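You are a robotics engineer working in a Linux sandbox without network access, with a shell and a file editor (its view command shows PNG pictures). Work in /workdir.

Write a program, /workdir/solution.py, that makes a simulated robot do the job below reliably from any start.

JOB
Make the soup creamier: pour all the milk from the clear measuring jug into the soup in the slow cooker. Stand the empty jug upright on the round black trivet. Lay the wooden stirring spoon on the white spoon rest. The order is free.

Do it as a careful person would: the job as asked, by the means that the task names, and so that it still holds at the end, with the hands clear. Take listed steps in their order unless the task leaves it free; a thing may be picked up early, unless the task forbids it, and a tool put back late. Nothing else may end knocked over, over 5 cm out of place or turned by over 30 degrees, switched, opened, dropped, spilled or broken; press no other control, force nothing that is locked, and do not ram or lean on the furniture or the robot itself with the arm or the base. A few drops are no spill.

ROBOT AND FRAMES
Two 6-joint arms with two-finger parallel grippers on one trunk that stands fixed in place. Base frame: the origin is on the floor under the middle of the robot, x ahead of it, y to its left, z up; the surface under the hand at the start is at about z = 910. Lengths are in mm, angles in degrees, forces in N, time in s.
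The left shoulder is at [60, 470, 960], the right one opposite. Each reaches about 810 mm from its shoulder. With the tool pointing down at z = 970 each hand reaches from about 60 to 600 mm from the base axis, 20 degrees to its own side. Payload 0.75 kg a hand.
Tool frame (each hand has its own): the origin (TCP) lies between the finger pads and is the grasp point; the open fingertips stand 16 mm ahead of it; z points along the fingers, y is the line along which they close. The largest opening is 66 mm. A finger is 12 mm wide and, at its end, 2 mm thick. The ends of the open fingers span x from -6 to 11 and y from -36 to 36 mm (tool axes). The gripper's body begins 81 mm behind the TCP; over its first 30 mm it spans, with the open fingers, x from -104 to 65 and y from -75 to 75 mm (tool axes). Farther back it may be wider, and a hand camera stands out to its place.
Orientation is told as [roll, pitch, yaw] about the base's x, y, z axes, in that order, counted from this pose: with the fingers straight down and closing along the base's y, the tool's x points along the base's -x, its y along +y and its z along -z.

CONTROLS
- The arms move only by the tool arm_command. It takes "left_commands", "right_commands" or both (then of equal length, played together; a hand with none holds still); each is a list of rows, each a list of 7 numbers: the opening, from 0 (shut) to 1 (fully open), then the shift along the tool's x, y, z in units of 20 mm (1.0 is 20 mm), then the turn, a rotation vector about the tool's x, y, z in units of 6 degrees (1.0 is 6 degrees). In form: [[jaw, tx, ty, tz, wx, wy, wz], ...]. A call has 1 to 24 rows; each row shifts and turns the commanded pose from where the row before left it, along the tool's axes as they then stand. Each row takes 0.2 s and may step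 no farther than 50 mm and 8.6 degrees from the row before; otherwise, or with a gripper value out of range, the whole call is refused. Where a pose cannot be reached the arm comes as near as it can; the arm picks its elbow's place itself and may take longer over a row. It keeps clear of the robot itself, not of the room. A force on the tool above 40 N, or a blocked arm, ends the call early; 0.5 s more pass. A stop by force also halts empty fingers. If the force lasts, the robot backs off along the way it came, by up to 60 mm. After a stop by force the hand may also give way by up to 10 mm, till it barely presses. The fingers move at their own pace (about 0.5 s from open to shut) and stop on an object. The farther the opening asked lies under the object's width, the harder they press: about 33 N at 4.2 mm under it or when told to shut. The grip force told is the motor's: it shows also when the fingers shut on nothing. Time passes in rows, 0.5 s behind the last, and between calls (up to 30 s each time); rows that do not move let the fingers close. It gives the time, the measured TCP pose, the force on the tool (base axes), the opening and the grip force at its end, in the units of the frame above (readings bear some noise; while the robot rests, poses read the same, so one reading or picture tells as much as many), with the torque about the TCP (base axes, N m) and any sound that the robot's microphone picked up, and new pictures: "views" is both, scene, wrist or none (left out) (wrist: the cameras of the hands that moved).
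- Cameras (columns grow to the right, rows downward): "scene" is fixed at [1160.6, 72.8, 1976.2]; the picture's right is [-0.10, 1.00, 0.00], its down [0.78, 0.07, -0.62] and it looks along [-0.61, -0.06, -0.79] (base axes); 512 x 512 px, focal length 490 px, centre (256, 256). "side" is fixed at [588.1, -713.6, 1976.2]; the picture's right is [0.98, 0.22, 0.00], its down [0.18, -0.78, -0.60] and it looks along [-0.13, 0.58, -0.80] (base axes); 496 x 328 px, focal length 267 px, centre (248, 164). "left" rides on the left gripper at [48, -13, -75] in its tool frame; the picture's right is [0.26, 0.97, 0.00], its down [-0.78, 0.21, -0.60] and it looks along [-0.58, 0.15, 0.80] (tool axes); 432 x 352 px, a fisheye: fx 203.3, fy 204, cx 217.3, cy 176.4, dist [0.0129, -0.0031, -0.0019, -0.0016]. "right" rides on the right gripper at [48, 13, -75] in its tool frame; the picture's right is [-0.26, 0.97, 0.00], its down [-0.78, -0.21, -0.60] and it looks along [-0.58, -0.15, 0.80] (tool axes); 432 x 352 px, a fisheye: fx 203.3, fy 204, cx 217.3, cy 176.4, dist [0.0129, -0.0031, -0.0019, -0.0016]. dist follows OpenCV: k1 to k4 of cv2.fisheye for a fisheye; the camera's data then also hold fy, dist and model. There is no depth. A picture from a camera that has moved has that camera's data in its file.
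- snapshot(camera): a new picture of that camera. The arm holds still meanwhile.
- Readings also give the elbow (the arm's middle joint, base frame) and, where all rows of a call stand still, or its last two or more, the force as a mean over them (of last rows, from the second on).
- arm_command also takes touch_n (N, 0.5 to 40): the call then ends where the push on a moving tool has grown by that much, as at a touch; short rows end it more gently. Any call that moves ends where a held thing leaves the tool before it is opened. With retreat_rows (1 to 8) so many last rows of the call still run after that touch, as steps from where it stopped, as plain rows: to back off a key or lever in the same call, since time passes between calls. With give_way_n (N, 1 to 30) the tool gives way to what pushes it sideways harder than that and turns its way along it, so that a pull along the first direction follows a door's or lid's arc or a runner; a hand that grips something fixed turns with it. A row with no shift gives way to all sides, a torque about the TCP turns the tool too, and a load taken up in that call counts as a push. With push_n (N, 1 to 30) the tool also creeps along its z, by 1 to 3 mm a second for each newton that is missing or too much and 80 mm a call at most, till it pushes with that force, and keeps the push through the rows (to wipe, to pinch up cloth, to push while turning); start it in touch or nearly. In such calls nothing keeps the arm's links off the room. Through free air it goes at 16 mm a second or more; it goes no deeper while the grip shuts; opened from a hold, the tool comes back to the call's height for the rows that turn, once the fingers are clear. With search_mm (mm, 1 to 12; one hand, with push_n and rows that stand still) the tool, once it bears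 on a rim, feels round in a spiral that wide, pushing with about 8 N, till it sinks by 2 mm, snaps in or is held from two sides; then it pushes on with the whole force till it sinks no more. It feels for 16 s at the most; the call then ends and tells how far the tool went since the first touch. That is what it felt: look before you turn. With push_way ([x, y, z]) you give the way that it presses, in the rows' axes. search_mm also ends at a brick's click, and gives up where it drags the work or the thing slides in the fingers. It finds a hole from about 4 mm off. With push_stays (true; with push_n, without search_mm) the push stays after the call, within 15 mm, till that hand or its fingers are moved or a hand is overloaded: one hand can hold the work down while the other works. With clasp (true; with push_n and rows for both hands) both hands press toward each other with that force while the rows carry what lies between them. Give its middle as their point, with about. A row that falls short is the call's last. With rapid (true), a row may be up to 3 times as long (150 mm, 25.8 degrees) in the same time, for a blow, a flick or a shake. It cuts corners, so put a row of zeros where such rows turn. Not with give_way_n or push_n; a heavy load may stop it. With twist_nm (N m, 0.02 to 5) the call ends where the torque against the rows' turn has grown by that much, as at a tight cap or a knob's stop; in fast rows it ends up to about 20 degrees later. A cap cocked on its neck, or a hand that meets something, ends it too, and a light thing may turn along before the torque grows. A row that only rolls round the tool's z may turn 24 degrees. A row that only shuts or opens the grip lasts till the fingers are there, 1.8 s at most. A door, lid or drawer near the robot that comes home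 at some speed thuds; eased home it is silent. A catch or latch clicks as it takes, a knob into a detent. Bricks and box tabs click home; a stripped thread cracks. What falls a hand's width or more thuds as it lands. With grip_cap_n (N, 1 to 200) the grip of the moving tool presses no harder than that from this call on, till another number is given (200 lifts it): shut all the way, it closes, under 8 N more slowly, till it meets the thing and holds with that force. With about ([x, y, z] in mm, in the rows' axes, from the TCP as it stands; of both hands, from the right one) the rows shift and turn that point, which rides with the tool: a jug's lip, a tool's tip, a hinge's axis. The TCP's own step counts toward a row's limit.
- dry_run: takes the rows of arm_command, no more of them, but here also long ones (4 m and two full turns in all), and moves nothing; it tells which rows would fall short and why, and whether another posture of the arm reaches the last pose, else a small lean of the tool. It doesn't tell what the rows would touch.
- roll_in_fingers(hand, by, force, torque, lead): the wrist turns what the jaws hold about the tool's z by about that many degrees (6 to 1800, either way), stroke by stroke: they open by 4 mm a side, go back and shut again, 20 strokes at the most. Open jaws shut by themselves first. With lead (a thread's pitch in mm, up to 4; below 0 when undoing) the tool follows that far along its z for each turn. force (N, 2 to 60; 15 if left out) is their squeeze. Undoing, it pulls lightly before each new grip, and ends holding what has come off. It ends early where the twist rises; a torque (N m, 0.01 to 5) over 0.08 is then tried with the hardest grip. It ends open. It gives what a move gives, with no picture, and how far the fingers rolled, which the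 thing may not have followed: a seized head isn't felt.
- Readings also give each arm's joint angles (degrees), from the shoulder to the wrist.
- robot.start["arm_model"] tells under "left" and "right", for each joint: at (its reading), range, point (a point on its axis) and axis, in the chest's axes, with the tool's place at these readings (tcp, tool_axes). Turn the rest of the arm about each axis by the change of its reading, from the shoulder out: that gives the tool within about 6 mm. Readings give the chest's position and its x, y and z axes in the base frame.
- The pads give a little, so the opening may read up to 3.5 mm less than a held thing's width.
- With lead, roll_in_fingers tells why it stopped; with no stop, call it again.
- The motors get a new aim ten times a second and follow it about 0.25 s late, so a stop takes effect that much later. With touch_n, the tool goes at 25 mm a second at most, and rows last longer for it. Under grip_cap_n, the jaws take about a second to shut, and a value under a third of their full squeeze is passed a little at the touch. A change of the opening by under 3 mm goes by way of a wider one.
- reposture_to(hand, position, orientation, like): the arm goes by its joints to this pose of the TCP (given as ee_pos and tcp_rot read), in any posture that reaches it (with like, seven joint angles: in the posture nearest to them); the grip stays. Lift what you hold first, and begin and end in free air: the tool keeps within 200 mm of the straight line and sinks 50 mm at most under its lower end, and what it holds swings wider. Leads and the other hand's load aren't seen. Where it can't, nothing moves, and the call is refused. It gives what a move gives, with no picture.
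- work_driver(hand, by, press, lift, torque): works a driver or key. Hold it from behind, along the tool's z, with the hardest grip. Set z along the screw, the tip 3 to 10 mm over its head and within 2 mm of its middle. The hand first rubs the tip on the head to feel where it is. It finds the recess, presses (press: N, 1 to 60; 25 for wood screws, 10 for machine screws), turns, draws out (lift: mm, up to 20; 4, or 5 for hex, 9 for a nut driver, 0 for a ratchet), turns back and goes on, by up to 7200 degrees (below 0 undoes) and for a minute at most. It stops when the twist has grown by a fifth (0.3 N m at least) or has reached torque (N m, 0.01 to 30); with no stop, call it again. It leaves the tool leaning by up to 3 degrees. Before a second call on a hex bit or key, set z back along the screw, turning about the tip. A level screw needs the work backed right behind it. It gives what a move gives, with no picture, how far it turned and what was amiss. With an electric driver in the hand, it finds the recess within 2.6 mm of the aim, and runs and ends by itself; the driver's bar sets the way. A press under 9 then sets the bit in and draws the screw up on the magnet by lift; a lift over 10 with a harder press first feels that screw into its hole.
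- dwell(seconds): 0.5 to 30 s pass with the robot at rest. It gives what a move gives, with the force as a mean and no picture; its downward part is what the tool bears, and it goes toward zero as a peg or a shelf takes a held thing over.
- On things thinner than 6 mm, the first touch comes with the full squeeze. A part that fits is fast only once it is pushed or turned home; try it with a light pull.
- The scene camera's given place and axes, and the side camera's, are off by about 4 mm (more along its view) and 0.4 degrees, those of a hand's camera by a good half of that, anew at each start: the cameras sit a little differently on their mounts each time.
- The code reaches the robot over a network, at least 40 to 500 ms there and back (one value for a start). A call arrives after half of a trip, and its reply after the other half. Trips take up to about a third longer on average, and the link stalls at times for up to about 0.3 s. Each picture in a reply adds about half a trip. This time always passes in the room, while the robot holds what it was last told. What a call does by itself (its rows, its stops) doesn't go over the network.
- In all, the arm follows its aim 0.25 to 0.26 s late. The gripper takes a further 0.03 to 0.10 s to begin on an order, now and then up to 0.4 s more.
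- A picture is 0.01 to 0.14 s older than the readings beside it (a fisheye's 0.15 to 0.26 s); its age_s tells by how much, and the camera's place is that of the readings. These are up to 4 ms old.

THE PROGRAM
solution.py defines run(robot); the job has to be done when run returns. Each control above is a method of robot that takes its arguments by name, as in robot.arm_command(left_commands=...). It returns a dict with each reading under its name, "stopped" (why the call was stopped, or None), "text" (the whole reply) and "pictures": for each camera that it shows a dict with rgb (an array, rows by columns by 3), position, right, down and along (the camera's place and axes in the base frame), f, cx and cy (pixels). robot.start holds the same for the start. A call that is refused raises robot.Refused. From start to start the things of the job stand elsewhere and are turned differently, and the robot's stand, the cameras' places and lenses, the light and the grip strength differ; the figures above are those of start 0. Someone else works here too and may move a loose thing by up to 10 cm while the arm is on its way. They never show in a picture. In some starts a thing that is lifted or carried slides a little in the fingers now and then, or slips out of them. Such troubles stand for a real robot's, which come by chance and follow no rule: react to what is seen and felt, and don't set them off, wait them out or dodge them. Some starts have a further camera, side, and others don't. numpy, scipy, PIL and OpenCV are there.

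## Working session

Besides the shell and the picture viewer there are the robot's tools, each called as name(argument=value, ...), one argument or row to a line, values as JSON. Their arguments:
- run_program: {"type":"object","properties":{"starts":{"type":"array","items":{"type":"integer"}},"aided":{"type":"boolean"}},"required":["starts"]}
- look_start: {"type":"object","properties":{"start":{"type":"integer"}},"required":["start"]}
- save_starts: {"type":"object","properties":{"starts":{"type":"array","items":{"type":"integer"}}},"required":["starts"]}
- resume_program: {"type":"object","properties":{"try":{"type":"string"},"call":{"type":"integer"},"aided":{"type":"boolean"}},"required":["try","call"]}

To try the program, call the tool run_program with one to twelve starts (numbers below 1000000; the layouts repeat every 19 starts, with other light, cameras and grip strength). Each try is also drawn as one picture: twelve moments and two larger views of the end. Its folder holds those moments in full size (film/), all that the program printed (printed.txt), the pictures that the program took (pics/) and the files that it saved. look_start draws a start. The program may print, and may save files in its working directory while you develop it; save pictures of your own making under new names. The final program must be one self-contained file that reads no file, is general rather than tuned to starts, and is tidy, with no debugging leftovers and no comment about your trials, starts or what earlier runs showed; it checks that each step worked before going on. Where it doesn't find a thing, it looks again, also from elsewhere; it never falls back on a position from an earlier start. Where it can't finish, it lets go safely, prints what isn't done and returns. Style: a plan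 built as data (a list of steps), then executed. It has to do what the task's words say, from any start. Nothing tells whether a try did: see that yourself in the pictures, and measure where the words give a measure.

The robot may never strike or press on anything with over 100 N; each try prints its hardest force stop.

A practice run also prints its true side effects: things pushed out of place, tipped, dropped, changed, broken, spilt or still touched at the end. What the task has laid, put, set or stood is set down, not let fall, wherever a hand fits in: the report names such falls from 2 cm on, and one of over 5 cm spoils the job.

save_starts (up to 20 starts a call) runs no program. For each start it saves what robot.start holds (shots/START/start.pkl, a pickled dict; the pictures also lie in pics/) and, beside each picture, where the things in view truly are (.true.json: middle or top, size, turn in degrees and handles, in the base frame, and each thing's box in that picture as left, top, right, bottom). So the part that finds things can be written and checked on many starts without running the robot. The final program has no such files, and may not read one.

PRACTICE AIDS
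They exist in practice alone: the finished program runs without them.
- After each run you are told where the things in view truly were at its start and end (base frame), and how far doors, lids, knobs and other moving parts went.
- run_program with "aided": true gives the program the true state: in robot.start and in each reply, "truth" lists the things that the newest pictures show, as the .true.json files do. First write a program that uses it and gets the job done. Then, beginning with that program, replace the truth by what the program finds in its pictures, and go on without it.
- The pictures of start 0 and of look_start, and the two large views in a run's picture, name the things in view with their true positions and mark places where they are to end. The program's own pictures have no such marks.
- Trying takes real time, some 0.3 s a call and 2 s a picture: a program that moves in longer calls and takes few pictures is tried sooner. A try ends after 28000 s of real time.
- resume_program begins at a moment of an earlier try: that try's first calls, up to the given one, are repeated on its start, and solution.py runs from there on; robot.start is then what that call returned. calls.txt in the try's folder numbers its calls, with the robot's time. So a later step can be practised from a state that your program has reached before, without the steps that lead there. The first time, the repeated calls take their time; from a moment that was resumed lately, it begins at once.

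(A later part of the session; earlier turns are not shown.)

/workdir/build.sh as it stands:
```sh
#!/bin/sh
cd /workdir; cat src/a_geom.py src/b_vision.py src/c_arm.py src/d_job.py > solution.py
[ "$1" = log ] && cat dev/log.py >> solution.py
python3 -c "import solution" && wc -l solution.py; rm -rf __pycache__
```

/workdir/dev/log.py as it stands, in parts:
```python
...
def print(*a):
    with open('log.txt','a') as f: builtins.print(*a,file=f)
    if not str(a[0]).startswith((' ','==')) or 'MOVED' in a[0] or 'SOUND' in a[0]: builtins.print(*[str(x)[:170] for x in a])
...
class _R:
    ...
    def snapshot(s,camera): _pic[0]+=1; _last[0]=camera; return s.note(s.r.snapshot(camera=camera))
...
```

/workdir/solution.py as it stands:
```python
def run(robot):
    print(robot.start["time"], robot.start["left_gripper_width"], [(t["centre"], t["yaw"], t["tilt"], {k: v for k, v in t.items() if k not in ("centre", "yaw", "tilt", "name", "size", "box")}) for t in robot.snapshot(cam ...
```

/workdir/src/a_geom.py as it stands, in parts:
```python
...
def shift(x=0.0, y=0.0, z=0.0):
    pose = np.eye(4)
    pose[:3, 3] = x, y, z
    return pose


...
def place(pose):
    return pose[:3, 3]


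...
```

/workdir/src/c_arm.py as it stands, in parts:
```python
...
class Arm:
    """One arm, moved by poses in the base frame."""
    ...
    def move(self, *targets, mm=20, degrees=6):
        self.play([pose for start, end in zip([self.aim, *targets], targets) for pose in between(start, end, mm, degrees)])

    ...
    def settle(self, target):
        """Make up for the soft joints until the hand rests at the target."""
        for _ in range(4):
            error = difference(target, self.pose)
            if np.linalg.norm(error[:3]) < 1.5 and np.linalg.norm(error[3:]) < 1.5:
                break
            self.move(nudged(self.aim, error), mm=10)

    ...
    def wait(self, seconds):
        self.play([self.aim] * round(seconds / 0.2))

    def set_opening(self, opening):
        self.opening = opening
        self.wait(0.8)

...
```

View /workdir/runs/030_start69/film.png

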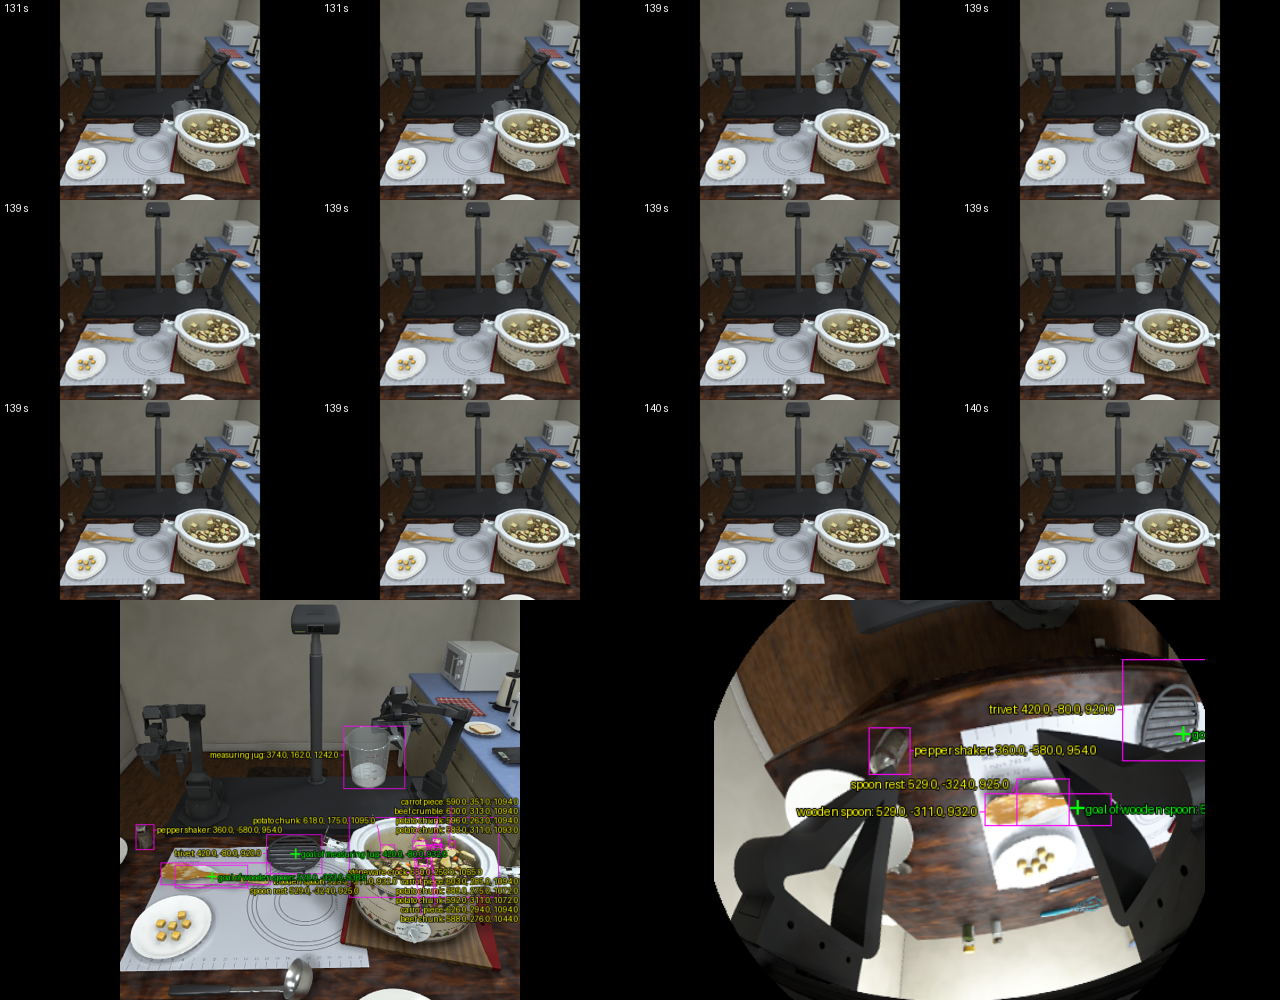

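```bash
cd /workdir && cat > dev/probe.py <<'EOF'

# ======== probe
def _j(robot):
    t=[t for t in robot.snapshot(camera="side")["truth"] if t["name"]=="measuring jug"]
    return [(t["centre"], t["yaw"], t["tilt"], t["foot_top_z"][0]) for t in t]
def run(robot):
    arm=Arm(robot,"left"); arm.opening=0
    for dz,mm in STEPS:
        arm.move(shift(z=dz)@arm.aim, mm=mm)
        r=arm.reading
        print(r["time"], place(arm.pose).round(1), arm.width, r["left_gripper_force"], round(arm.twist,2), r["left_force"], _j(robot), [l for l in r["text"].split("\n") if "ound" in l])
EOF
./build.sh && cat dev/probe.py >> solution.py && echo 'STEPS=[(30,5)]*8' >> solution.py
```

```text
1116 solution.py
```

resume_program(
  try="runs/024_start69",
  call=107,
  aided=true,
)

```text
start 69: the program ran to its end; ended at 153 s after 16 calls; force stops 0; side effects: milk jug is still touched; picture: runs/032_start69/film.png
truly, at the start (base frame, mm): measuring jug middle [380.0, 165.0, 983.0], turned 90.0 degrees; stoneware crock middle [650.0, 250.0, 1055.0], turned 76.0 degrees; trivet middle [420.0, -80.0, 920.0], turned 90.0 degrees; wooden spoon middle [399.0, -350.0, 917.0], turned 90.0 degrees; spoon rest middle [529.0, -323.0, 925.0], turned -96.0 degrees; pepper shaker middle [360.0, -580.0, 954.0], turned 130.0 degrees; carrot piece middle [590.0, 351.0, 1094.0], turned 76.0 degrees; potato chunk middle [583.0, 311.0, 1093.0], turned 76.0 degrees; potato chunk middle [592.0, 311.0, 1072.0], turned 76.0 degrees; beef crumble middle [600.0, 313.0, 1094.0], turned 76.0 degrees; potato chunk middle [591.0, 311.0, 1040.0], turned 76.0 degrees; melting cheese piece middle [626.0, 348.0, 1097.0], turned 76.0 degrees; potato chunk middle [589.0,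 275.0, 1072.0], turned 76.0 degrees; carrot piece middle [603.0, 285.0, 1094.0], turned 76.0 degrees; slow cooker cord middle [348.0, 345.0, 822.0]; potato chunk middle [597.0, 263.0, 1094.0], turned 76.0 degrees
truly, at the end (base frame, mm): measuring jug middle [377.0, 174.0, 1243.0], turned 93.0 degrees; stoneware crock middle [650.0, 250.0, 1055.0], turned 76.0 degrees; trivet middle [420.0, -80.0, 920.0], turned 90.0 degrees; wooden spoon middle [529.0, -311.0, 932.0], turned -97.0 degrees; spoon rest middle [529.0, -324.0, 925.0], turned -97.0 degrees; pepper shaker middle [360.0, -580.0, 954.0], turned 130.0 degrees; potato chunk middle [583.0, 311.0, 1093.0], turned 76.0 degrees; potato chunk middle [597.0, 263.0, 1094.0], turned 76.0 degrees; carrot piece middle [603.0, 285.0, 1094.0], turned 76.0 degrees; beef crumble middle [600.0, 313.0, 1094.0], turned 76.0 degrees; potato chunk middle [589.0, 275.0, 1072.0], turned 76.0 degrees; carrot piece middle [590.0, 351.0, 1094.0], turned 76.0 degrees; potato chunk middle [592.0, 311.0, 1072.0], turned 76.0 degrees; carrot piece middle [626.0, 294.0, 1094.0], turned 76.0 degrees; potato chunk middle [618.0, 175.0, 1095.0], turned 76.0 degrees; beef chunk middle [588.0, 276.0, 1044.0], turned 76.0 degrees
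137.1 [ 376.3  242.1 1068.5] 15.4 23.5 0.56 [2.3, 0.3, -8.0] [([377.0, 165.0, 1029.0], 91.0, 10, 942.0)] []
139.3 [ 376.5  241.4 1095.6] 9.0 32.5 0.29 [1.8, -2.0, -12.1] [([381.0, 165.0, 1052.0], 93.0, 10, 963.0)] []
141.5 [ 376.3  241.6 1125. ] 9.0 33.4 0.33 [1.4, -2.2, -11.5] [([381.0, 166.0, 1081.0], 93.0, 10, 992.0)] []
143.7 [ 376.2  242.1 1155.4] 9.0 32.8 0.27 [2.1, -1.5, -11.0] [([381.0, 166.0, 1111.0], 93.0, 10, 1022.0)] []
145.9 [ 376.1  242.2 1185.6] 9.0 33.1 0.36 [2.9, -1.9, -11.1] [([381.0, 166.0, 1142.0], 93.0, 10, 1052.0)] []
148.2 [ 375.9  242.3 1215.7] 9.0 32.8 0.27 [1.6, -1.2, -10.6] [([381.0, 166.0, 1172.0], 93.0, 10, 1082.0)] []
150.6 [ 374.7  244.9 1248.5] 9.0 33.5 0.31 [-0.3, 0.8, -11.7] [([379.0, 169.0, 1205.0], 93.0, 10, 1116.0)] []
152.8 [ 371.7  250.6 1285.6] 9.0 33.4 0.31 [-4.0, 8.8, -13.1] [([377.0, 174.0, 1243.0], 93.0, 9, 1156.0)] []
```

```bash
cd /workdir && cat > dev/probe.py <<'EOF'

# ======== probe
def _j(robot):
    t=[t for t in robot.snapshot(camera="side")["truth"] if t["name"]=="measuring jug"]
    return [(t["centre"], t["yaw"], t["tilt"], t["foot_top_z"][0]) for t in t]
def run(robot):
    arm=Arm(robot,"left"); arm.opening=36
    def show():
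        r=arm.reading
        print(r["time"], place(arm.pose).round(1), arm.width, r["left_gripper_force"], round(arm.twist,2), r["left_force"], _j(robot), [l for l in r["text"].split("\n") if "ound" in l])
    if DEEPER or UP:
        goal=shift(z=UP)@arm.aim@shift(z=DEEPER)
        arm.move(goal,mm=8); arm.settle(goal)
    arm.set_opening(0); arm.wait(0.6); show()
    for dz,mm in STEPS:
        arm.move(shift(z=dz)@arm.aim, mm=mm); show()
EOF
./build.sh && cat dev/probe.py >> solution.py && echo 'DEEPER=10;UP=0;STEPS=[(40,5),(240,15)]' >> solution.py
```

```text
1116 solution.py
```

resume_program(
  try="runs/024_start69",
  call=104,
  aided=true,
)

```text
start 69: the program ran to its end; ended at 142 s after 9 calls; force stops 0; side effects: spilled 7 ml or g; milk jug is still touched; something was spilt; picture: runs/033_start69/film.png
truly, at the start (base frame, mm): measuring jug middle [380.0, 165.0, 983.0], turned 90.0 degrees; stoneware crock middle [650.0, 250.0, 1055.0], turned 76.0 degrees; trivet middle [420.0, -80.0, 920.0], turned 90.0 degrees; wooden spoon middle [399.0, -350.0, 917.0], turned 90.0 degrees; spoon rest middle [529.0, -323.0, 925.0], turned -96.0 degrees; pepper shaker middle [360.0, -580.0, 954.0], turned 130.0 degrees; carrot piece middle [590.0, 351.0, 1094.0], turned 76.0 degrees; potato chunk middle [583.0, 311.0, 1093.0], turned 76.0 degrees; potato chunk middle [592.0, 311.0, 1072.0], turned 76.0 degrees; beef crumble middle [600.0, 313.0, 1094.0], turned 76.0 degrees; potato chunk middle [591.0, 311.0, 1040.0], turned 76.0 degrees; melting cheese piece middle [626.0, 348.0, 1097.0], turned 76.0 degrees; potato chunk middle [589.0, 275.0, 1072.0], turned 76.0 degrees; carrot piece middle [603.0, 285.0, 1094.0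], turned 76.0 degrees; slow cooker cord middle [348.0, 345.0, 822.0]; potato chunk middle [597.0, 263.0, 1094.0], turned 76.0 degrees
truly, at the end (base frame, mm): measuring jug middle [389.0, 162.0, 1241.0], turned 96.0 degrees; stoneware crock middle [650.0, 250.0, 1055.0], turned 76.0 degrees; trivet middle [420.0, -80.0, 920.0], turned 90.0 degrees; wooden spoon middle [529.0, -311.0, 932.0], turned -97.0 degrees; spoon rest middle [529.0, -324.0, 925.0], turned -97.0 degrees; pepper shaker middle [360.0, -580.0, 954.0], turned 130.0 degrees; potato chunk middle [583.0, 311.0, 1093.0], turned 76.0 degrees; potato chunk middle [596.0, 263.0, 1094.0], turned 76.0 degrees; carrot piece middle [603.0, 285.0, 1094.0], turned 76.0 degrees; potato chunk middle [589.0, 275.0, 1072.0], turned 76.0 degrees; beef crumble middle [600.0, 313.0, 1094.0], turned 76.0 degrees; carrot piece middle [590.0, 351.0, 1094.0], turned 76.0 degrees; potato chunk middle [592.0, 311.0, 1072.0], turned 76.0 degrees; potato chunk middle [618.0, 175.0, 1095.0], turned 76.0 degrees; carrot piece middle [626.0, 294.0, 1094.0], turned 76.0 degrees; beef chunk middle [588.0, 276.0, 1044.0], turned 76.0 degrees
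truly, parts that move: left lid clip turns from 90 (shut) to 16 (open) degrees: 16 at the start, 16 to 16 on the way, 16 at the end
134.7 [ 386.6  242.2 1007.8] 8.7 33.4 0.08 [-4.6, 7.7, 1.2] [([386.0, 162.0, 983.0], 87.0, 1, 909.0)] []
137.3 [ 387.   240.8 1032.4] 8.6 33.1 0.27 [0.7, -0.9, -12.8] [([392.0, 164.0, 997.0], 91.0, 7, 914.0)] []
141.5 [ 385.9  240.  1281.7] 8.6 32.9 0.26 [-3.3, 9.4, -13.4] [([389.0, 162.0, 1241.0], 96.0, 12, 1151.0)] []
```

```bash
cd /workdir && ./build.sh && cat dev/probe.py >> solution.py && echo 'DEEPER=0;UP=0;STEPS=[(40,5),(120,5),(120,5)]' >> solution.py
```

```text
1116 solution.py
```

resume_program(
  try="runs/024_start69",
  call=104,
  aided=true,
)

```text
start 69: the program ran to its end; ended at 147 s after 9 calls; force stops 0; side effects: milk jug is still touched; picture: runs/034_start69/film.png
truly, at the start (base frame, mm): measuring jug middle [380.0, 165.0, 983.0], turned 90.0 degrees; stoneware crock middle [650.0, 250.0, 1055.0], turned 76.0 degrees; trivet middle [420.0, -80.0, 920.0], turned 90.0 degrees; wooden spoon middle [399.0, -350.0, 917.0], turned 90.0 degrees; spoon rest middle [529.0, -323.0, 925.0], turned -96.0 degrees; pepper shaker middle [360.0, -580.0, 954.0], turned 130.0 degrees; carrot piece middle [590.0, 351.0, 1094.0], turned 76.0 degrees; potato chunk middle [583.0, 311.0, 1093.0], turned 76.0 degrees; potato chunk middle [592.0, 311.0, 1072.0], turned 76.0 degrees; beef crumble middle [600.0, 313.0, 1094.0], turned 76.0 degrees; potato chunk middle [591.0, 311.0, 1040.0], turned 76.0 degrees; melting cheese piece middle [626.0, 348.0, 1097.0], turned 76.0 degrees; potato chunk middle [589.0, 275.0, 1072.0], turned 76.0 degrees; carrot piece middle [603.0, 285.0, 1094.0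], turned 76.0 degrees; slow cooker cord middle [348.0, 345.0, 822.0]; potato chunk middle [597.0, 263.0, 1094.0], turned 76.0 degrees
truly, at the end (base frame, mm): measuring jug middle [382.0, 164.0, 1248.0], turned 91.0 degrees; stoneware crock middle [650.0, 250.0, 1055.0], turned 76.0 degrees; trivet middle [420.0, -80.0, 920.0], turned 90.0 degrees; wooden spoon middle [529.0, -311.0, 932.0], turned -97.0 degrees; spoon rest middle [529.0, -324.0, 925.0], turned -97.0 degrees; pepper shaker middle [360.0, -580.0, 954.0], turned 130.0 degrees; potato chunk middle [583.0, 311.0, 1093.0], turned 76.0 degrees; potato chunk middle [597.0, 263.0, 1094.0], turned 76.0 degrees; carrot piece middle [603.0, 285.0, 1094.0], turned 76.0 degrees; potato chunk middle [589.0, 275.0, 1072.0], turned 76.0 degrees; beef crumble middle [600.0, 313.0, 1094.0], turned 76.0 degrees; carrot piece middle [590.0, 351.0, 1094.0], turned 76.0 degrees; potato chunk middle [592.0, 311.0, 1072.0], turned 76.0 degrees; potato chunk middle [618.0, 175.0, 1095.0], turned 76.0 degrees; carrot piece middle [626.0, 294.0, 1094.0], turned 76.0 degrees; beef chunk middle [588.0, 276.0, 1044.0], turned 76.0 degrees
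132.6 [ 376.   242.6 1010.3] 9.3 32.7 0.02 [-3.3, 6.1, 0.1] [([380.0, 163.0, 983.0], 90.0, 1, 909.0)] []
135.2 [ 376.4  241.9 1035.2] 9.3 33.0 0.33 [1.4, -2.4, -13.3] [([381.0, 165.0, 999.0], 90.0, 6, 917.0)] []
141.0 [ 378.6  238.  1154.2] 9.3 33.1 0.34 [3.1, -2.1, -11.0] [([384.0, 162.0, 1116.0], 91.0, 6, 1034.0)] []
146.9 [ 376.4  242.1 1284.1] 9.3 33.2 0.3 [-4.3, 9.5, -13.4] [([382.0, 164.0, 1248.0], 91.0, 5, 1167.0)] []
```

```bash
cd /workdir && ./build.sh && cat dev/probe.py >> solution.py && echo 'DEEPER=0;UP=0;STEPS=[(40,5),(240,10)]' >> solution.py
```

```text
1116 solution.py
```

resume_program(
  try="runs/024_start69",
  call=104,
  aided=true,
)

```text
start 69: the program ran to its end; ended at 141 s after 7 calls; force stops 0; side effects: milk jug is still touched; picture: runs/035_start69/film.png
truly, at the start (base frame, mm): measuring jug middle [380.0, 165.0, 983.0], turned 90.0 degrees; stoneware crock middle [650.0, 250.0, 1055.0], turned 76.0 degrees; trivet middle [420.0, -80.0, 920.0], turned 90.0 degrees; wooden spoon middle [399.0, -350.0, 917.0], turned 90.0 degrees; spoon rest middle [529.0, -323.0, 925.0], turned -96.0 degrees; pepper shaker middle [360.0, -580.0, 954.0], turned 130.0 degrees; carrot piece middle [590.0, 351.0, 1094.0], turned 76.0 degrees; potato chunk middle [583.0, 311.0, 1093.0], turned 76.0 degrees; potato chunk middle [592.0, 311.0, 1072.0], turned 76.0 degrees; beef crumble middle [600.0, 313.0, 1094.0], turned 76.0 degrees; potato chunk middle [591.0, 311.0, 1040.0], turned 76.0 degrees; melting cheese piece middle [626.0, 348.0, 1097.0], turned 76.0 degrees; potato chunk middle [589.0, 275.0, 1072.0], turned 76.0 degrees; carrot piece middle [603.0, 285.0, 1094.0], turned 76.0 degrees; slow cooker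 cord middle [348.0, 345.0, 822.0]; potato chunk middle [597.0, 263.0, 1094.0], turned 76.0 degrees
truly, at the end (base frame, mm): measuring jug middle [381.0, 163.0, 1249.0], turned 91.0 degrees; stoneware crock middle [650.0, 250.0, 1055.0], turned 76.0 degrees; trivet middle [420.0, -80.0, 920.0], turned 90.0 degrees; wooden spoon middle [529.0, -311.0, 932.0], turned -97.0 degrees; spoon rest middle [529.0, -324.0, 925.0], turned -97.0 degrees; pepper shaker middle [360.0, -580.0, 954.0], turned 130.0 degrees; potato chunk middle [583.0, 311.0, 1093.0], turned 76.0 degrees; potato chunk middle [597.0, 263.0, 1094.0], turned 76.0 degrees; carrot piece middle [603.0, 285.0, 1094.0], turned 76.0 degrees; potato chunk middle [589.0, 275.0, 1072.0], turned 76.0 degrees; beef crumble middle [600.0, 313.0, 1094.0], turned 76.0 degrees; carrot piece middle [590.0, 351.0, 1094.0], turned 76.0 degrees; potato chunk middle [592.0, 311.0, 1072.0], turned 76.0 degrees; potato chunk middle [618.0, 175.0, 1095.0], turned 76.0 degrees; carrot piece middle [626.0, 294.0, 1094.0], turned 76.0 degrees; beef chunk middle [588.0, 276.0, 1044.0], turned 76.0 degrees
132.6 [ 376.   242.6 1010.3] 9.3 32.7 0.02 [-3.3, 6.1, 0.1] [([380.0, 163.0, 983.0], 90.0, 1, 909.0)] []
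135.2 [ 376.4  241.9 1035.1] 9.3 33.0 0.32 [1.7, -2.2, -13.2] [([381.0, 165.0, 998.0], 90.0, 6, 917.0)] []
141.0 [ 374.9  241.1 1285.2] 9.3 33.1 0.32 [-3.1, 9.2, -12.8] [([381.0, 163.0, 1249.0], 91.0, 5, 1168.0)] []
```

```bash
cd /workdir && ./build.sh && cat dev/probe.py >> solution.py && echo 'DEEPER=0;UP=14;STEPS=[(40,5),(240,15)]' >> solution.py
```

```text
1116 solution.py
```

resume_program(
  try="runs/024_start69",
  call=104,
  aided=true,
)

```text
start 69: the program ran to its end; ended at 142 s after 9 calls; force stops 0; side effects: milk jug is still touched; picture: runs/036_start69/film.png
truly, at the start (base frame, mm): measuring jug middle [380.0, 165.0, 983.0], turned 90.0 degrees; stoneware crock middle [650.0, 250.0, 1055.0], turned 76.0 degrees; trivet middle [420.0, -80.0, 920.0], turned 90.0 degrees; wooden spoon middle [399.0, -350.0, 917.0], turned 90.0 degrees; spoon rest middle [529.0, -323.0, 925.0], turned -96.0 degrees; pepper shaker middle [360.0, -580.0, 954.0], turned 130.0 degrees; carrot piece middle [590.0, 351.0, 1094.0], turned 76.0 degrees; potato chunk middle [583.0, 311.0, 1093.0], turned 76.0 degrees; potato chunk middle [592.0, 311.0, 1072.0], turned 76.0 degrees; beef crumble middle [600.0, 313.0, 1094.0], turned 76.0 degrees; potato chunk middle [591.0, 311.0, 1040.0], turned 76.0 degrees; melting cheese piece middle [626.0, 348.0, 1097.0], turned 76.0 degrees; potato chunk middle [589.0, 275.0, 1072.0], turned 76.0 degrees; carrot piece middle [603.0, 285.0, 1094.0], turned 76.0 degrees; slow cooker cord middle [348.0, 345.0, 822.0]; potato chunk middle [597.0, 263.0, 1094.0], turned 76.0 degrees
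truly, at the end (base frame, mm): measuring jug middle [378.0, 162.0, 1263.0], turned 88.0 degrees; stoneware crock middle [650.0, 250.0, 1055.0], turned 76.0 degrees; trivet middle [420.0, -80.0, 920.0], turned 90.0 degrees; wooden spoon middle [529.0, -311.0, 932.0], turned -97.0 degrees; spoon rest middle [529.0, -324.0, 925.0], turned -97.0 degrees; pepper shaker middle [360.0, -580.0, 954.0], turned 130.0 degrees; potato chunk middle [583.0, 311.0, 1093.0], turned 76.0 degrees; potato chunk middle [597.0, 263.0, 1094.0], turned 76.0 degrees; carrot piece middle [603.0, 285.0, 1094.0], turned 76.0 degrees; beef crumble middle [600.0, 313.0, 1094.0], turned 76.0 degrees; potato chunk middle [589.0, 275.0, 1072.0], turned 76.0 degrees; carrot piece middle [590.0, 351.0, 1094.0], turned 76.0 degrees; potato chunk middle [592.0, 311.0, 1072.0], turned 76.0 degrees; potato chunk middle [618.0, 175.0, 1095.0], turned 76.0 degrees; carrot piece middle [626.0, 294.0, 1094.0], turned 76.0 degrees; beef chunk middle [588.0, 276.0, 1044.0], turned 76.0 degrees
134.6 [ 376.   242.7 1024.6] 9.4 33.1 0.16 [2.8, -2.1, -0.3] [([380.0, 162.0, 984.0], 90.0, 1, 910.0)] []
137.2 [ 375.7  241.3 1058.4] 9.5 33.1 0.38 [2.5, -1.1, -11.7] [([379.0, 162.0, 1015.0], 89.0, 2, 939.0)] []
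141.4 [ 374.3  241.4 1307.1] 9.5 32.3 0.3 [-3.4, 10.0, -13.2] [([378.0, 162.0, 1263.0], 88.0, 2, 1187.0)] []
```

```bash
cd /workdir && ./build.sh && cat dev/probe.py >> solution.py && echo 'DEEPER=0;UP=14;STEPS=[(40,5),(240,15)]+[(-200,15),(200,15)]*10' >> solution.py
```

```text
1116 solution.py
```

resume_program(
  try="runs/024_start69",
  call=104,
  aided=true,
)

```text
start 69: the program ran to its end; ended at 219 s after 49 calls; force stops 0; side effects: milk jug is still touched; picture: runs/037_start69/film.png
truly, at the start (base frame, mm): measuring jug middle [380.0, 165.0, 983.0], turned 90.0 degrees; stoneware crock middle [650.0, 250.0, 1055.0], turned 76.0 degrees; trivet middle [420.0, -80.0, 920.0], turned 90.0 degrees; wooden spoon middle [399.0, -350.0, 917.0], turned 90.0 degrees; spoon rest middle [529.0, -323.0, 925.0], turned -96.0 degrees; pepper shaker middle [360.0, -580.0, 954.0], turned 130.0 degrees; carrot piece middle [590.0, 351.0, 1094.0], turned 76.0 degrees; potato chunk middle [583.0, 311.0, 1093.0], turned 76.0 degrees; potato chunk middle [592.0, 311.0, 1072.0], turned 76.0 degrees; beef crumble middle [600.0, 313.0, 1094.0], turned 76.0 degrees; potato chunk middle [591.0, 311.0, 1040.0], turned 76.0 degrees; melting cheese piece middle [626.0, 348.0, 1097.0], turned 76.0 degrees; potato chunk middle [589.0, 275.0, 1072.0], turned 76.0 degrees; carrot piece middle [603.0, 285.0, 1094.0], turned 76.0 degrees; slow cooker cord middle [348.0, 345.0, 822.0]; potato chunk middle [597.0, 263.0, 1094.0], turned 76.0 degrees
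truly, at the end (base frame, mm): measuring jug middle [379.0, 161.0, 1263.0], turned 88.0 degrees; stoneware crock middle [650.0, 250.0, 1055.0], turned 76.0 degrees; trivet middle [420.0, -80.0, 920.0], turned 90.0 degrees; wooden spoon middle [529.0, -311.0, 932.0], turned -97.0 degrees; spoon rest middle [529.0, -324.0, 925.0], turned -97.0 degrees; pepper shaker middle [360.0, -580.0, 954.0], turned 130.0 degrees; potato chunk middle [583.0, 311.0, 1093.0], turned 76.0 degrees; potato chunk middle [597.0, 263.0, 1094.0], turned 76.0 degrees; carrot piece middle [603.0, 285.0, 1094.0], turned 76.0 degrees; beef crumble middle [600.0, 313.0, 1094.0], turned 76.0 degrees; potato chunk middle [589.0, 275.0, 1072.0], turned 76.0 degrees; carrot piece middle [590.0, 351.0, 1094.0], turned 76.0 degrees; potato chunk middle [592.0, 311.0, 1072.0], turned 76.0 degrees; potato chunk middle [618.0, 175.0, 1095.0], turned 76.0 degrees; carrot piece middle [626.0, 294.0, 1094.0], turned 76.0 degrees; beef chunk middle [588.0, 276.0, 1044.0], turned 76.0 degrees
134.6 [ 376.   242.7 1024.6] 9.4 33.1 0.16 [2.8, -2.1, -0.3] [([380.0, 162.0, 984.0], 90.0, 1, 910.0)] []
137.2 [ 375.7  241.3 1058.4] 9.5 33.1 0.38 [2.5, -1.1, -11.7] [([379.0, 162.0, 1015.0], 89.0, 2, 939.0)] []
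141.4 [ 374.3  241.5 1307.3] 9.5 32.8 0.3 [-3.4, 10.0, -13.2] [([378.0, 161.0, 1265.0], 89.0, 1, 1192.0)] []
145.2 [ 373.9  241.9 1113.1] 9.5 33.6 0.3 [-0.8, -1.0, 2.1] [([378.0, 162.0, 1071.0], 89.0, 0, 998.0)] []
149.1 [ 374.5  240.4 1306.7] 9.5 33.3 0.29 [-3.2, 9.5, -13.2] [([378.0, 160.0, 1264.0], 89.0, 1, 1190.0)] []
152.9 [ 373.6  242.  1112.3] 9.5 33.4 0.28 [-2.9, -1.8, 2.6] [([377.0, 162.0, 1071.0], 89.0, 1, 997.0)] []
156.8 [ 374.3  240.9 1306.8] 9.5 33.1 0.27 [-2.9, 10.1, -14.4] [([378.0, 160.0, 1264.0], 89.0, 1, 1190.0)] []
160.7 [ 373.6  241.7 1112.7] 9.5 32.2 0.32 [-1.4, -1.3, 2.7] [([377.0, 162.0, 1071.0], 89.0, 1, 997.0)] []
164.5 [ 374.5  240.2 1307.5] 9.5 33.0 0.27 [-2.9, 8.9, -12.8] [([377.0, 160.0, 1265.0], 89.0, 1, 1190.0)] []
168.3 [ 373.9  242.3 1112.2] 9.5 32.9 0.26 [-2.3, -1.0, 3.2] [([377.0, 162.0, 1070.0], 89.0, 1, 996.0)] []
172.2 [ 374.   240.4 1307.8] 9.5 33.2 0.3 [-2.8, 9.3, -13.7] [([377.0, 160.0, 1265.0], 88.0, 1, 1190.0)] []
176.0 [ 374.   242.5 1112.9] 9.5 32.4 0.28 [-1.1, -0.4, 3.0] [([377.0, 163.0, 1071.0], 88.0, 1, 997.0)] []
179.9 [ 374.2  240.6 1307.9] 9.5 32.8 0.29 [-3.7, 8.8, -14.5] [([376.0, 161.0, 1265.0], 88.0, 1, 1190.0)] []
183.8 [ 373.8  242.5 1112.9] 9.5 32.7 0.29 [-1.9, -0.2, 3.0] [([376.0, 163.0, 1070.0], 88.0, 1, 996.0)] []
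187.6 [ 374.4  240.7 1307.6] 9.5 32.5 0.27 [-3.7, 9.6, -13.7] [([376.0, 161.0, 1265.0], 88.0, 1, 1190.0)] []
191.5 [ 374.5  241.4 1113.5] 9.0 33.1 0.25 [-1.2, -0.4, 2.5] [([379.0, 162.0, 1069.0], 88.0, 2, 993.0)] []
195.4 [ 374.   240.7 1307.3] 9.0 32.5 0.3 [-3.5, 9.7, -14.9] [([379.0, 161.0, 1263.0], 88.0, 2, 1186.0)] []
199.2 [ 374.1  241.8 1113.1] 9.0 32.6 0.26 [-1.3, -1.6, 2.4] [([379.0, 163.0, 1069.0], 88.0, 2, 993.0)] []
203.1 [ 374.7  240.8 1307.3] 9.0 33.3 0.3 [-4.0, 9.9, -13.9] [([379.0, 161.0, 1263.0], 88.0, 2, 1186.0)] []
207.0 [ 373.6  241.9 1113.3] 9.0 32.9 0.27 [-2.2, -0.7, 3.0] [([379.0, 163.0, 1069.0], 88.0, 2, 993.0)] []
210.8 [ 374.   240.6 1307.3] 9.0 32.9 0.28 [-4.0, 8.9, -13.3] [([378.0, 161.0, 1263.0], 88.0, 2, 1186.0)] []
214.6 [ 374.4  241.4 1113.6] 9.0 33.7 0.26 [-2.4, -1.8, 2.6] [([379.0, 163.0, 1070.0], 88.0, 2, 993.0)] []
218.5 [ 374.5  240.4 1307.1] 9.0 32.8 0.28 [-3.8, 8.3, -14.1] [([379.0, 161.0, 1263.0], 88.0, 2, 1186.0)] []
```

```bash
cd /workdir && ./build.sh && cat dev/probe.py >> solution.py && echo 'DEEPER=0;UP=0;STEPS=[(40,5),(240,15)]+[(-200,15),(200,15)]*10' >> solution.py
```

```text
1116 solution.py
```

resume_program(
  try="runs/024_start69",
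  call=104,
  aided=true,
)

```text
start 69: the program ran to its end; ended at 217 s after 47 calls; force stops 0; side effects: milk jug is still touched; picture: runs/038_start69/film.png
truly, at the start (base frame, mm): measuring jug middle [380.0, 165.0, 983.0], turned 90.0 degrees; stoneware crock middle [650.0, 250.0, 1055.0], turned 76.0 degrees; trivet middle [420.0, -80.0, 920.0], turned 90.0 degrees; wooden spoon middle [399.0, -350.0, 917.0], turned 90.0 degrees; spoon rest middle [529.0, -323.0, 925.0], turned -96.0 degrees; pepper shaker middle [360.0, -580.0, 954.0], turned 130.0 degrees; carrot piece middle [590.0, 351.0, 1094.0], turned 76.0 degrees; potato chunk middle [583.0, 311.0, 1093.0], turned 76.0 degrees; potato chunk middle [592.0, 311.0, 1072.0], turned 76.0 degrees; beef crumble middle [600.0, 313.0, 1094.0], turned 76.0 degrees; potato chunk middle [591.0, 311.0, 1040.0], turned 76.0 degrees; melting cheese piece middle [626.0, 348.0, 1097.0], turned 76.0 degrees; potato chunk middle [589.0, 275.0, 1072.0], turned 76.0 degrees; carrot piece middle [603.0, 285.0, 1094.0], turned 76.0 degrees; slow cooker cord middle [348.0, 345.0, 822.0]; potato chunk middle [597.0, 263.0, 1094.0], turned 76.0 degrees
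truly, at the end (base frame, mm): measuring jug middle [350.0, 163.0, 1264.0], turned 99.0 degrees; stoneware crock middle [650.0, 250.0, 1055.0], turned 76.0 degrees; trivet middle [420.0, -80.0, 920.0], turned 90.0 degrees; wooden spoon middle [529.0, -311.0, 932.0], turned -97.0 degrees; spoon rest middle [529.0, -324.0, 925.0], turned -97.0 degrees; pepper shaker middle [360.0, -580.0, 954.0], turned 130.0 degrees; potato chunk middle [583.0, 311.0, 1093.0], turned 76.0 degrees; potato chunk middle [597.0, 263.0, 1094.0], turned 76.0 degrees; carrot piece middle [603.0, 285.0, 1094.0], turned 76.0 degrees; potato chunk middle [589.0, 275.0, 1072.0], turned 76.0 degrees; beef crumble middle [600.0, 313.0, 1094.0], turned 76.0 degrees; carrot piece middle [590.0, 351.0, 1094.0], turned 76.0 degrees; potato chunk middle [592.0, 311.0, 1072.0], turned 76.0 degrees; potato chunk middle [618.0, 175.0, 1095.0], turned 76.0 degrees; carrot piece middle [626.0, 294.0, 1094.0], turned 76.0 degrees; beef chunk middle [588.0, 276.0, 1044.0], turned 76.0 degrees
132.6 [ 376.   242.6 1010.3] 9.3 32.7 0.02 [-3.3, 6.1, 0.1] [([380.0, 163.0, 983.0], 90.0, 1, 909.0)] []
135.2 [ 376.6  241.9 1035.6] 9.2 33.0 0.32 [1.2, -2.5, -13.2] [([373.0, 165.0, 991.0], 87.0, 5, 910.0)] []
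139.4 [ 375.6  241.6 1284.9] 8.8 32.8 0.31 [-2.9, 9.3, -12.7] [([373.0, 163.0, 1241.0], 89.0, 6, 1159.0)] []
143.3 [ 375.6  242.2 1090.1] 8.0 33.0 0.31 [-0.6, -0.7, 2.8] [([370.0, 164.0, 1049.0], 90.0, 7, 965.0)] []
147.2 [ 375.4  242.  1284.3] 8.0 32.7 0.31 [-3.1, 9.8, -13.5] [([370.0, 164.0, 1242.0], 90.0, 7, 1158.0)] []
151.0 [ 375.5  242.  1090.7] 8.0 33.1 0.25 [-1.3, -1.6, 3.6] [([370.0, 164.0, 1049.0], 90.0, 7, 965.0)] []
154.8 [ 375.5  241.4 1284. ] 8.1 33.0 0.29 [-3.4, 9.8, -13.2] [([370.0, 163.0, 1242.0], 90.0, 7, 1157.0)] []
158.7 [ 376.1  241.9 1090.1] 5.7 32.9 0.29 [-1.9, -2.5, 2.6] [([368.0, 163.0, 1054.0], 91.0, 8, 970.0)] []
162.5 [ 375.3  241.7 1284.6] 5.7 32.7 0.32 [-3.2, 9.7, -12.3] [([367.0, 163.0, 1248.0], 91.0, 8, 1163.0)] []
166.4 [ 375.2  242.3 1090.6] 5.4 32.2 0.24 [-2.4, -0.6, 2.6] [([365.0, 164.0, 1057.0], 92.0, 8, 973.0)] []
170.2 [ 375.8  241.2 1284.7] 3.3 33.5 0.3 [-4.2, 9.4, -13.4] [([357.0, 162.0, 1257.0], 92.0, 11, 1170.0)] []
174.1 [ 376.3  241.4 1089.8] 3.3 33.3 0.26 [-0.9, -1.0, 2.7] [([358.0, 162.0, 1062.0], 92.0, 11, 976.0)] []
177.9 [ 375.4  241.3 1285.1] 3.3 33.1 0.29 [-3.0, 9.8, -14.0] [([357.0, 162.0, 1257.0], 92.0, 11, 1170.0)] []
181.8 [ 375.6  242.2 1090.8] 3.3 32.5 0.26 [-1.8, -1.2, 3.4] [([358.0, 163.0, 1063.0], 92.0, 11, 976.0)] []
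185.8 [ 375.4  242.1 1285.4] 3.3 32.7 0.26 [-3.9, 9.6, -13.7] [([357.0, 162.0, 1257.0], 92.0, 11, 1170.0)] []
189.6 [ 375.9  242.  1090.1] 2.8 32.7 0.27 [-2.5, -1.5, 3.5] [([356.0, 163.0, 1064.0], 93.0, 12, 976.0)] []
193.5 [ 375.5  241.3 1284.8] 2.8 32.5 0.26 [-4.0, 9.5, -13.0] [([355.0, 162.0, 1259.0], 93.0, 13, 1170.0)] []
197.4 [ 376.5  240.8 1091.1] 1.3 33.1 0.25 [-1.8, -1.0, 2.5] [([353.0, 162.0, 1068.0], 96.0, 15, 977.0)] []
201.3 [ 375.6  241.5 1285.1] 1.3 32.5 0.3 [-3.1, 10.0, -14.2] [([352.0, 162.0, 1262.0], 96.0, 16, 1170.0)] []
205.1 [ 375.6  242.1 1090.4] 1.3 32.6 0.26 [-0.8, -1.4, 2.3] [([352.0, 163.0, 1067.0], 96.0, 15, 976.0)] []
208.9 [ 375.8  242.2 1284.7] 1.3 33.3 0.29 [-4.1, 9.9, -13.2] [([352.0, 162.0, 1262.0], 95.0, 16, 1170.0)] []
212.8 [ 375.6  242.  1090.9] 1.3 32.9 0.27 [-1.4, -0.5, 3.1] [([353.0, 163.0, 1068.0], 96.0, 15, 977.0)] []
216.7 [ 375.2  242.3 1285.1] 1.1 33.3 0.27 [-3.1, 9.4, -12.5] [([350.0, 163.0, 1264.0], 99.0, 17, 1170.0)] []
```

```bash
cd /workdir && ./build.sh && cat dev/probe.py >> solution.py && echo 'DEEPER=0;UP=13;STEPS=[(40,5),(240,14)]+[(-190,14),(190,14)]*10' >> solution.py
```

```text
1116 solution.py
```

resume_program(
  try="runs/024_start69",
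  call=104,
  aided=true,
)

```text
start 69: the program ran to its end; ended at 219 s after 49 calls; force stops 0; side effects: milk jug is still touched; picture: runs/039_start69/film.png
truly, at the start (base frame, mm): measuring jug middle [380.0, 165.0, 983.0], turned 90.0 degrees; stoneware crock middle [650.0, 250.0, 1055.0], turned 76.0 degrees; trivet middle [420.0, -80.0, 920.0], turned 90.0 degrees; wooden spoon middle [399.0, -350.0, 917.0], turned 90.0 degrees; spoon rest middle [529.0, -323.0, 925.0], turned -96.0 degrees; pepper shaker middle [360.0, -580.0, 954.0], turned 130.0 degrees; carrot piece middle [590.0, 351.0, 1094.0], turned 76.0 degrees; potato chunk middle [583.0, 311.0, 1093.0], turned 76.0 degrees; potato chunk middle [592.0, 311.0, 1072.0], turned 76.0 degrees; beef crumble middle [600.0, 313.0, 1094.0], turned 76.0 degrees; potato chunk middle [591.0, 311.0, 1040.0], turned 76.0 degrees; melting cheese piece middle [626.0, 348.0, 1097.0], turned 76.0 degrees; potato chunk middle [589.0, 275.0, 1072.0], turned 76.0 degrees; carrot piece middle [603.0, 285.0, 1094.0], turned 76.0 degrees; slow cooker cord middle [348.0, 345.0, 822.0]; potato chunk middle [597.0, 263.0, 1094.0], turned 76.0 degrees
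truly, at the end (base frame, mm): measuring jug middle [385.0, 162.0, 1261.0], turned 88.0 degrees; stoneware crock middle [650.0, 250.0, 1055.0], turned 76.0 degrees; trivet middle [420.0, -80.0, 920.0], turned 90.0 degrees; wooden spoon middle [529.0, -311.0, 932.0], turned -97.0 degrees; spoon rest middle [529.0, -324.0, 925.0], turned -97.0 degrees; pepper shaker middle [360.0, -580.0, 954.0], turned 130.0 degrees; potato chunk middle [583.0, 311.0, 1093.0], turned 76.0 degrees; potato chunk middle [597.0, 263.0, 1094.0], turned 76.0 degrees; carrot piece middle [603.0, 285.0, 1094.0], turned 76.0 degrees; beef crumble middle [600.0, 313.0, 1094.0], turned 76.0 degrees; potato chunk middle [589.0, 275.0, 1072.0], turned 76.0 degrees; carrot piece middle [590.0, 351.0, 1094.0], turned 76.0 degrees; potato chunk middle [592.0, 311.0, 1072.0], turned 76.0 degrees; potato chunk middle [618.0, 175.0, 1095.0], turned 76.0 degrees; carrot piece middle [626.0, 294.0, 1094.0], turned 76.0 degrees; beef chunk middle [588.0, 276.0, 1044.0], turned 76.0 degrees
134.6 [ 376.   242.9 1023.4] 9.4 33.1 0.19 [2.8, -1.7, -1.4] [([381.0, 162.0, 983.0], 90.0, 0, 910.0)] []
137.2 [ 375.9  240.7 1057.1] 9.5 33.7 0.33 [4.3, -0.9, -12.4] [([379.0, 162.0, 1014.0], 89.0, 2, 939.0)] []
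141.8 [ 373.   241.6 1306.6] 9.5 32.7 0.27 [-2.8, 10.3, -13.6] [([378.0, 163.0, 1262.0], 88.0, 3, 1184.0)] []
145.6 [ 373.1  241.4 1122.2] 9.5 33.0 0.25 [-1.9, -0.4, 3.7] [([379.0, 163.0, 1078.0], 88.0, 3, 1000.0)] []
149.4 [ 373.4  240.9 1306. ] 9.5 32.4 0.29 [-3.6, 9.1, -13.5] [([382.0, 162.0, 1261.0], 87.0, 6, 1179.0)] []
153.3 [ 373.1  241.3 1122.1] 9.5 33.2 0.24 [-1.2, -1.5, 2.1] [([382.0, 163.0, 1078.0], 88.0, 6, 996.0)] []
157.1 [ 373.3  241.4 1306.5] 9.5 32.8 0.31 [-3.2, 10.1, -13.5] [([382.0, 163.0, 1262.0], 87.0, 6, 1179.0)] []
160.9 [ 372.9  241.9 1121.9] 9.5 33.4 0.23 [-1.7, -1.7, 3.3] [([382.0, 163.0, 1078.0], 88.0, 6, 996.0)] []
164.8 [ 373.2  241.2 1306.9] 9.5 33.5 0.27 [-3.9, 9.3, -13.0] [([382.0, 162.0, 1262.0], 87.0, 6, 1180.0)] []
168.6 [ 373.3  241.3 1121.3] 9.5 32.8 0.27 [-0.8, -0.6, 2.6] [([382.0, 163.0, 1077.0], 88.0, 6, 995.0)] []
172.4 [ 372.9  241.6 1306.8] 9.6 32.5 0.27 [-3.2, 10.2, -13.6] [([381.0, 163.0, 1262.0], 88.0, 6, 1180.0)] []
176.2 [ 372.8  242.  1122. ] 9.5 33.3 0.29 [-1.1, -0.6, 3.2] [([382.0, 164.0, 1078.0], 88.0, 6, 996.0)] []
180.1 [ 373.5  241.3 1306.9] 9.6 32.9 0.27 [-3.8, 9.2, -13.9] [([382.0, 162.0, 1262.0], 87.0, 6, 1180.0)] []
184.0 [ 373.2  241.6 1121.5] 9.5 32.9 0.29 [-1.7, -1.3, 2.5] [([382.0, 163.0, 1077.0], 88.0, 6, 995.0)] []
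187.9 [ 373.4  241.4 1306.3] 9.6 32.9 0.31 [-4.1, 10.1, -14.0] [([382.0, 162.0, 1261.0], 87.0, 6, 1179.0)] []
191.7 [ 373.5  241.  1122.9] 9.5 33.2 0.27 [-0.8, -1.5, 2.7] [([382.0, 162.0, 1079.0], 88.0, 6, 997.0)] []
195.6 [ 372.9  241.6 1306.1] 9.6 32.9 0.31 [-3.6, 10.6, -15.2] [([381.0, 162.0, 1262.0], 87.0, 6, 1180.0)] []
199.4 [ 372.6  241.8 1122.1] 9.5 32.8 0.3 [-1.1, -0.8, 2.2] [([385.0, 163.0, 1078.0], 88.0, 9, 993.0)] []
203.3 [ 373.4  241.5 1305.9] 9.5 33.0 0.28 [-3.3, 10.0, -15.1] [([385.0, 163.0, 1262.0], 88.0, 9, 1176.0)] []
207.2 [ 373.4  242.1 1122.1] 9.5 33.2 0.25 [-0.3, 0.1, 1.4] [([386.0, 164.0, 1078.0], 88.0, 9, 993.0)] []
211.1 [ 373.3  241.1 1306.5] 9.5 32.7 0.28 [-3.7, 9.5, -13.9] [([385.0, 163.0, 1262.0], 88.0, 9, 1177.0)] []
215.0 [ 373.1  241.4 1122.9] 9.5 32.8 0.26 [-1.9, -0.6, 3.0] [([386.0, 163.0, 1079.0], 88.0, 9, 994.0)] []
218.8 [ 373.6  240.8 1306. ] 9.5 32.7 0.3 [-5.2, 9.3, -14.3] [([385.0, 162.0, 1261.0], 88.0, 9, 1176.0)] []
```

```bash
cd /workdir && ./build.sh && cat dev/probe.py >> solution.py && echo 'DEEPER=0;UP=0;STEPS=[(40,5),(240,14)]+[(-190,14),(190,14)]*10' >> solution.py
```

```text
1116 solution.py
```

resume_program(
  try="runs/024_start69",
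  call=104,
  aided=true,
)

```text
start 69: the program ran to its end; ended at 218 s after 47 calls; force stops 0; side effects: milk jug is still touched; picture: runs/040_start69/film.png
truly, at the start (base frame, mm): measuring jug middle [380.0, 165.0, 983.0], turned 90.0 degrees; stoneware crock middle [650.0, 250.0, 1055.0], turned 76.0 degrees; trivet middle [420.0, -80.0, 920.0], turned 90.0 degrees; wooden spoon middle [399.0, -350.0, 917.0], turned 90.0 degrees; spoon rest middle [529.0, -323.0, 925.0], turned -96.0 degrees; pepper shaker middle [360.0, -580.0, 954.0], turned 130.0 degrees; carrot piece middle [590.0, 351.0, 1094.0], turned 76.0 degrees; potato chunk middle [583.0, 311.0, 1093.0], turned 76.0 degrees; potato chunk middle [592.0, 311.0, 1072.0], turned 76.0 degrees; beef crumble middle [600.0, 313.0, 1094.0], turned 76.0 degrees; potato chunk middle [591.0, 311.0, 1040.0], turned 76.0 degrees; melting cheese piece middle [626.0, 348.0, 1097.0], turned 76.0 degrees; potato chunk middle [589.0, 275.0, 1072.0], turned 76.0 degrees; carrot piece middle [603.0, 285.0, 1094.0], turned 76.0 degrees; slow cooker cord middle [348.0, 345.0, 822.0]; potato chunk middle [597.0, 263.0, 1094.0], turned 76.0 degrees
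truly, at the end (base frame, mm): measuring jug middle [356.0, 162.0, 1257.0], turned 92.0 degrees; stoneware crock middle [650.0, 250.0, 1055.0], turned 76.0 degrees; trivet middle [420.0, -80.0, 920.0], turned 90.0 degrees; wooden spoon middle [529.0, -311.0, 932.0], turned -97.0 degrees; spoon rest middle [529.0, -324.0, 925.0], turned -97.0 degrees; pepper shaker middle [360.0, -580.0, 954.0], turned 130.0 degrees; potato chunk middle [583.0, 311.0, 1093.0], turned 76.0 degrees; potato chunk middle [597.0, 263.0, 1094.0], turned 76.0 degrees; carrot piece middle [603.0, 285.0, 1094.0], turned 76.0 degrees; potato chunk middle [589.0, 275.0, 1072.0], turned 76.0 degrees; beef crumble middle [600.0, 313.0, 1094.0], turned 76.0 degrees; carrot piece middle [590.0, 351.0, 1094.0], turned 76.0 degrees; potato chunk middle [592.0, 311.0, 1072.0], turned 76.0 degrees; potato chunk middle [618.0, 175.0, 1095.0], turned 76.0 degrees; carrot piece middle [626.0, 294.0, 1094.0], turned 76.0 degrees; beef chunk middle [588.0, 276.0, 1044.0], turned 76.0 degrees
132.6 [ 376.   242.6 1010.3] 9.3 32.7 0.02 [-3.3, 6.1, 0.1] [([380.0, 163.0, 983.0], 90.0, 1, 909.0)] []
135.2 [ 376.4  241.9 1035.1] 9.3 33.0 0.32 [1.7, -2.2, -13.2] [([381.0, 165.0, 998.0], 90.0, 6, 917.0)] []
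139.9 [ 376.1  240.9 1285.1] 9.3 33.1 0.32 [-2.7, 9.4, -12.7] [([382.0, 163.0, 1249.0], 91.0, 5, 1168.0)] []
143.8 [ 375.8  242.4 1099.7] 9.3 33.2 0.25 [-0.6, -0.3, 2.9] [([383.0, 165.0, 1064.0], 92.0, 5, 982.0)] []
147.6 [ 376.   242.  1283.7] 9.3 33.4 0.3 [-3.4, 9.9, -12.6] [([383.0, 164.0, 1247.0], 92.0, 6, 1165.0)] []
151.4 [ 375.8  242.3 1099.9] 9.3 33.0 0.22 [-1.0, -0.1, 2.7] [([384.0, 165.0, 1064.0], 92.0, 6, 981.0)] []
155.3 [ 375.9  240.9 1283.8] 9.3 32.7 0.29 [-3.1, 10.3, -13.0] [([384.0, 164.0, 1247.0], 92.0, 6, 1164.0)] []
159.1 [ 376.2  241.5 1100.2] 9.3 32.6 0.2 [-2.0, -0.9, 3.0] [([385.0, 164.0, 1063.0], 93.0, 6, 980.0)] []
162.9 [ 375.8  241.5 1284.3] 9.3 33.4 0.28 [-3.1, 10.0, -13.9] [([385.0, 164.0, 1247.0], 93.0, 6, 1164.0)] []
166.8 [ 375.7  242.  1099.7] 9.5 32.2 0.24 [-2.2, -0.5, 2.5] [([385.0, 165.0, 1063.0], 93.0, 6, 980.0)] []
170.7 [ 376.   241.2 1284.6] 9.5 33.5 0.28 [-2.8, 10.3, -12.9] [([385.0, 164.0, 1247.0], 93.0, 6, 1164.0)] []
174.5 [ 376.5  241.9 1099.5] 8.1 33.0 0.25 [-1.9, 0.1, 2.6] [([378.0, 165.0, 1060.0], 92.0, 6, 977.0)] []
178.4 [ 375.9  241.  1284.7] 7.8 32.9 0.26 [-3.5, 10.2, -12.9] [([370.0, 165.0, 1243.0], 88.0, 7, 1160.0)] []
182.2 [ 375.7  242.5 1100.7] 6.3 32.4 0.26 [-1.8, -0.6, 3.3] [([371.0, 164.0, 1063.0], 90.0, 4, 983.0)] []
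186.1 [ 375.9  242.  1285. ] 5.1 32.9 0.31 [-2.1, 9.7, -13.5] [([366.0, 162.0, 1252.0], 91.0, 4, 1172.0)] []
190.1 [ 376.3  242.2 1100.1] 3.9 32.8 0.29 [-1.0, -1.2, 2.6] [([360.0, 163.0, 1070.0], 91.0, 9, 985.0)] []
194.0 [ 376.   241.1 1284.6] 3.9 33.1 0.29 [-3.1, 9.5, -13.0] [([359.0, 162.0, 1255.0], 91.0, 10, 1170.0)] []
197.8 [ 376.6  241.9 1100.5] 3.9 32.6 0.25 [-2.0, -0.9, 2.9] [([360.0, 162.0, 1070.0], 91.0, 9, 985.0)] []
201.7 [ 375.9  241.2 1284.5] 3.9 32.9 0.3 [-3.0, 8.2, -13.0] [([359.0, 162.0, 1254.0], 91.0, 10, 1169.0)] []
205.6 [ 376.2  241.9 1100.4] 3.9 33.4 0.25 [-2.0, -1.8, 3.6] [([360.0, 163.0, 1070.0], 91.0, 9, 985.0)] []
209.4 [ 376.2  242.1 1284.9] 4.0 32.8 0.3 [-3.0, 8.6, -13.5] [([359.0, 163.0, 1254.0], 91.0, 10, 1169.0)] []
213.3 [ 375.9  241.9 1100.2] 3.0 33.0 0.27 [-0.9, -2.2, 2.4] [([357.0, 163.0, 1072.0], 92.0, 12, 984.0)] []
217.2 [ 375.6  241.7 1285.2] 3.0 32.8 0.31 [-3.2, 9.9, -13.5] [([356.0, 162.0, 1257.0], 92.0, 12, 1169.0)] []
```

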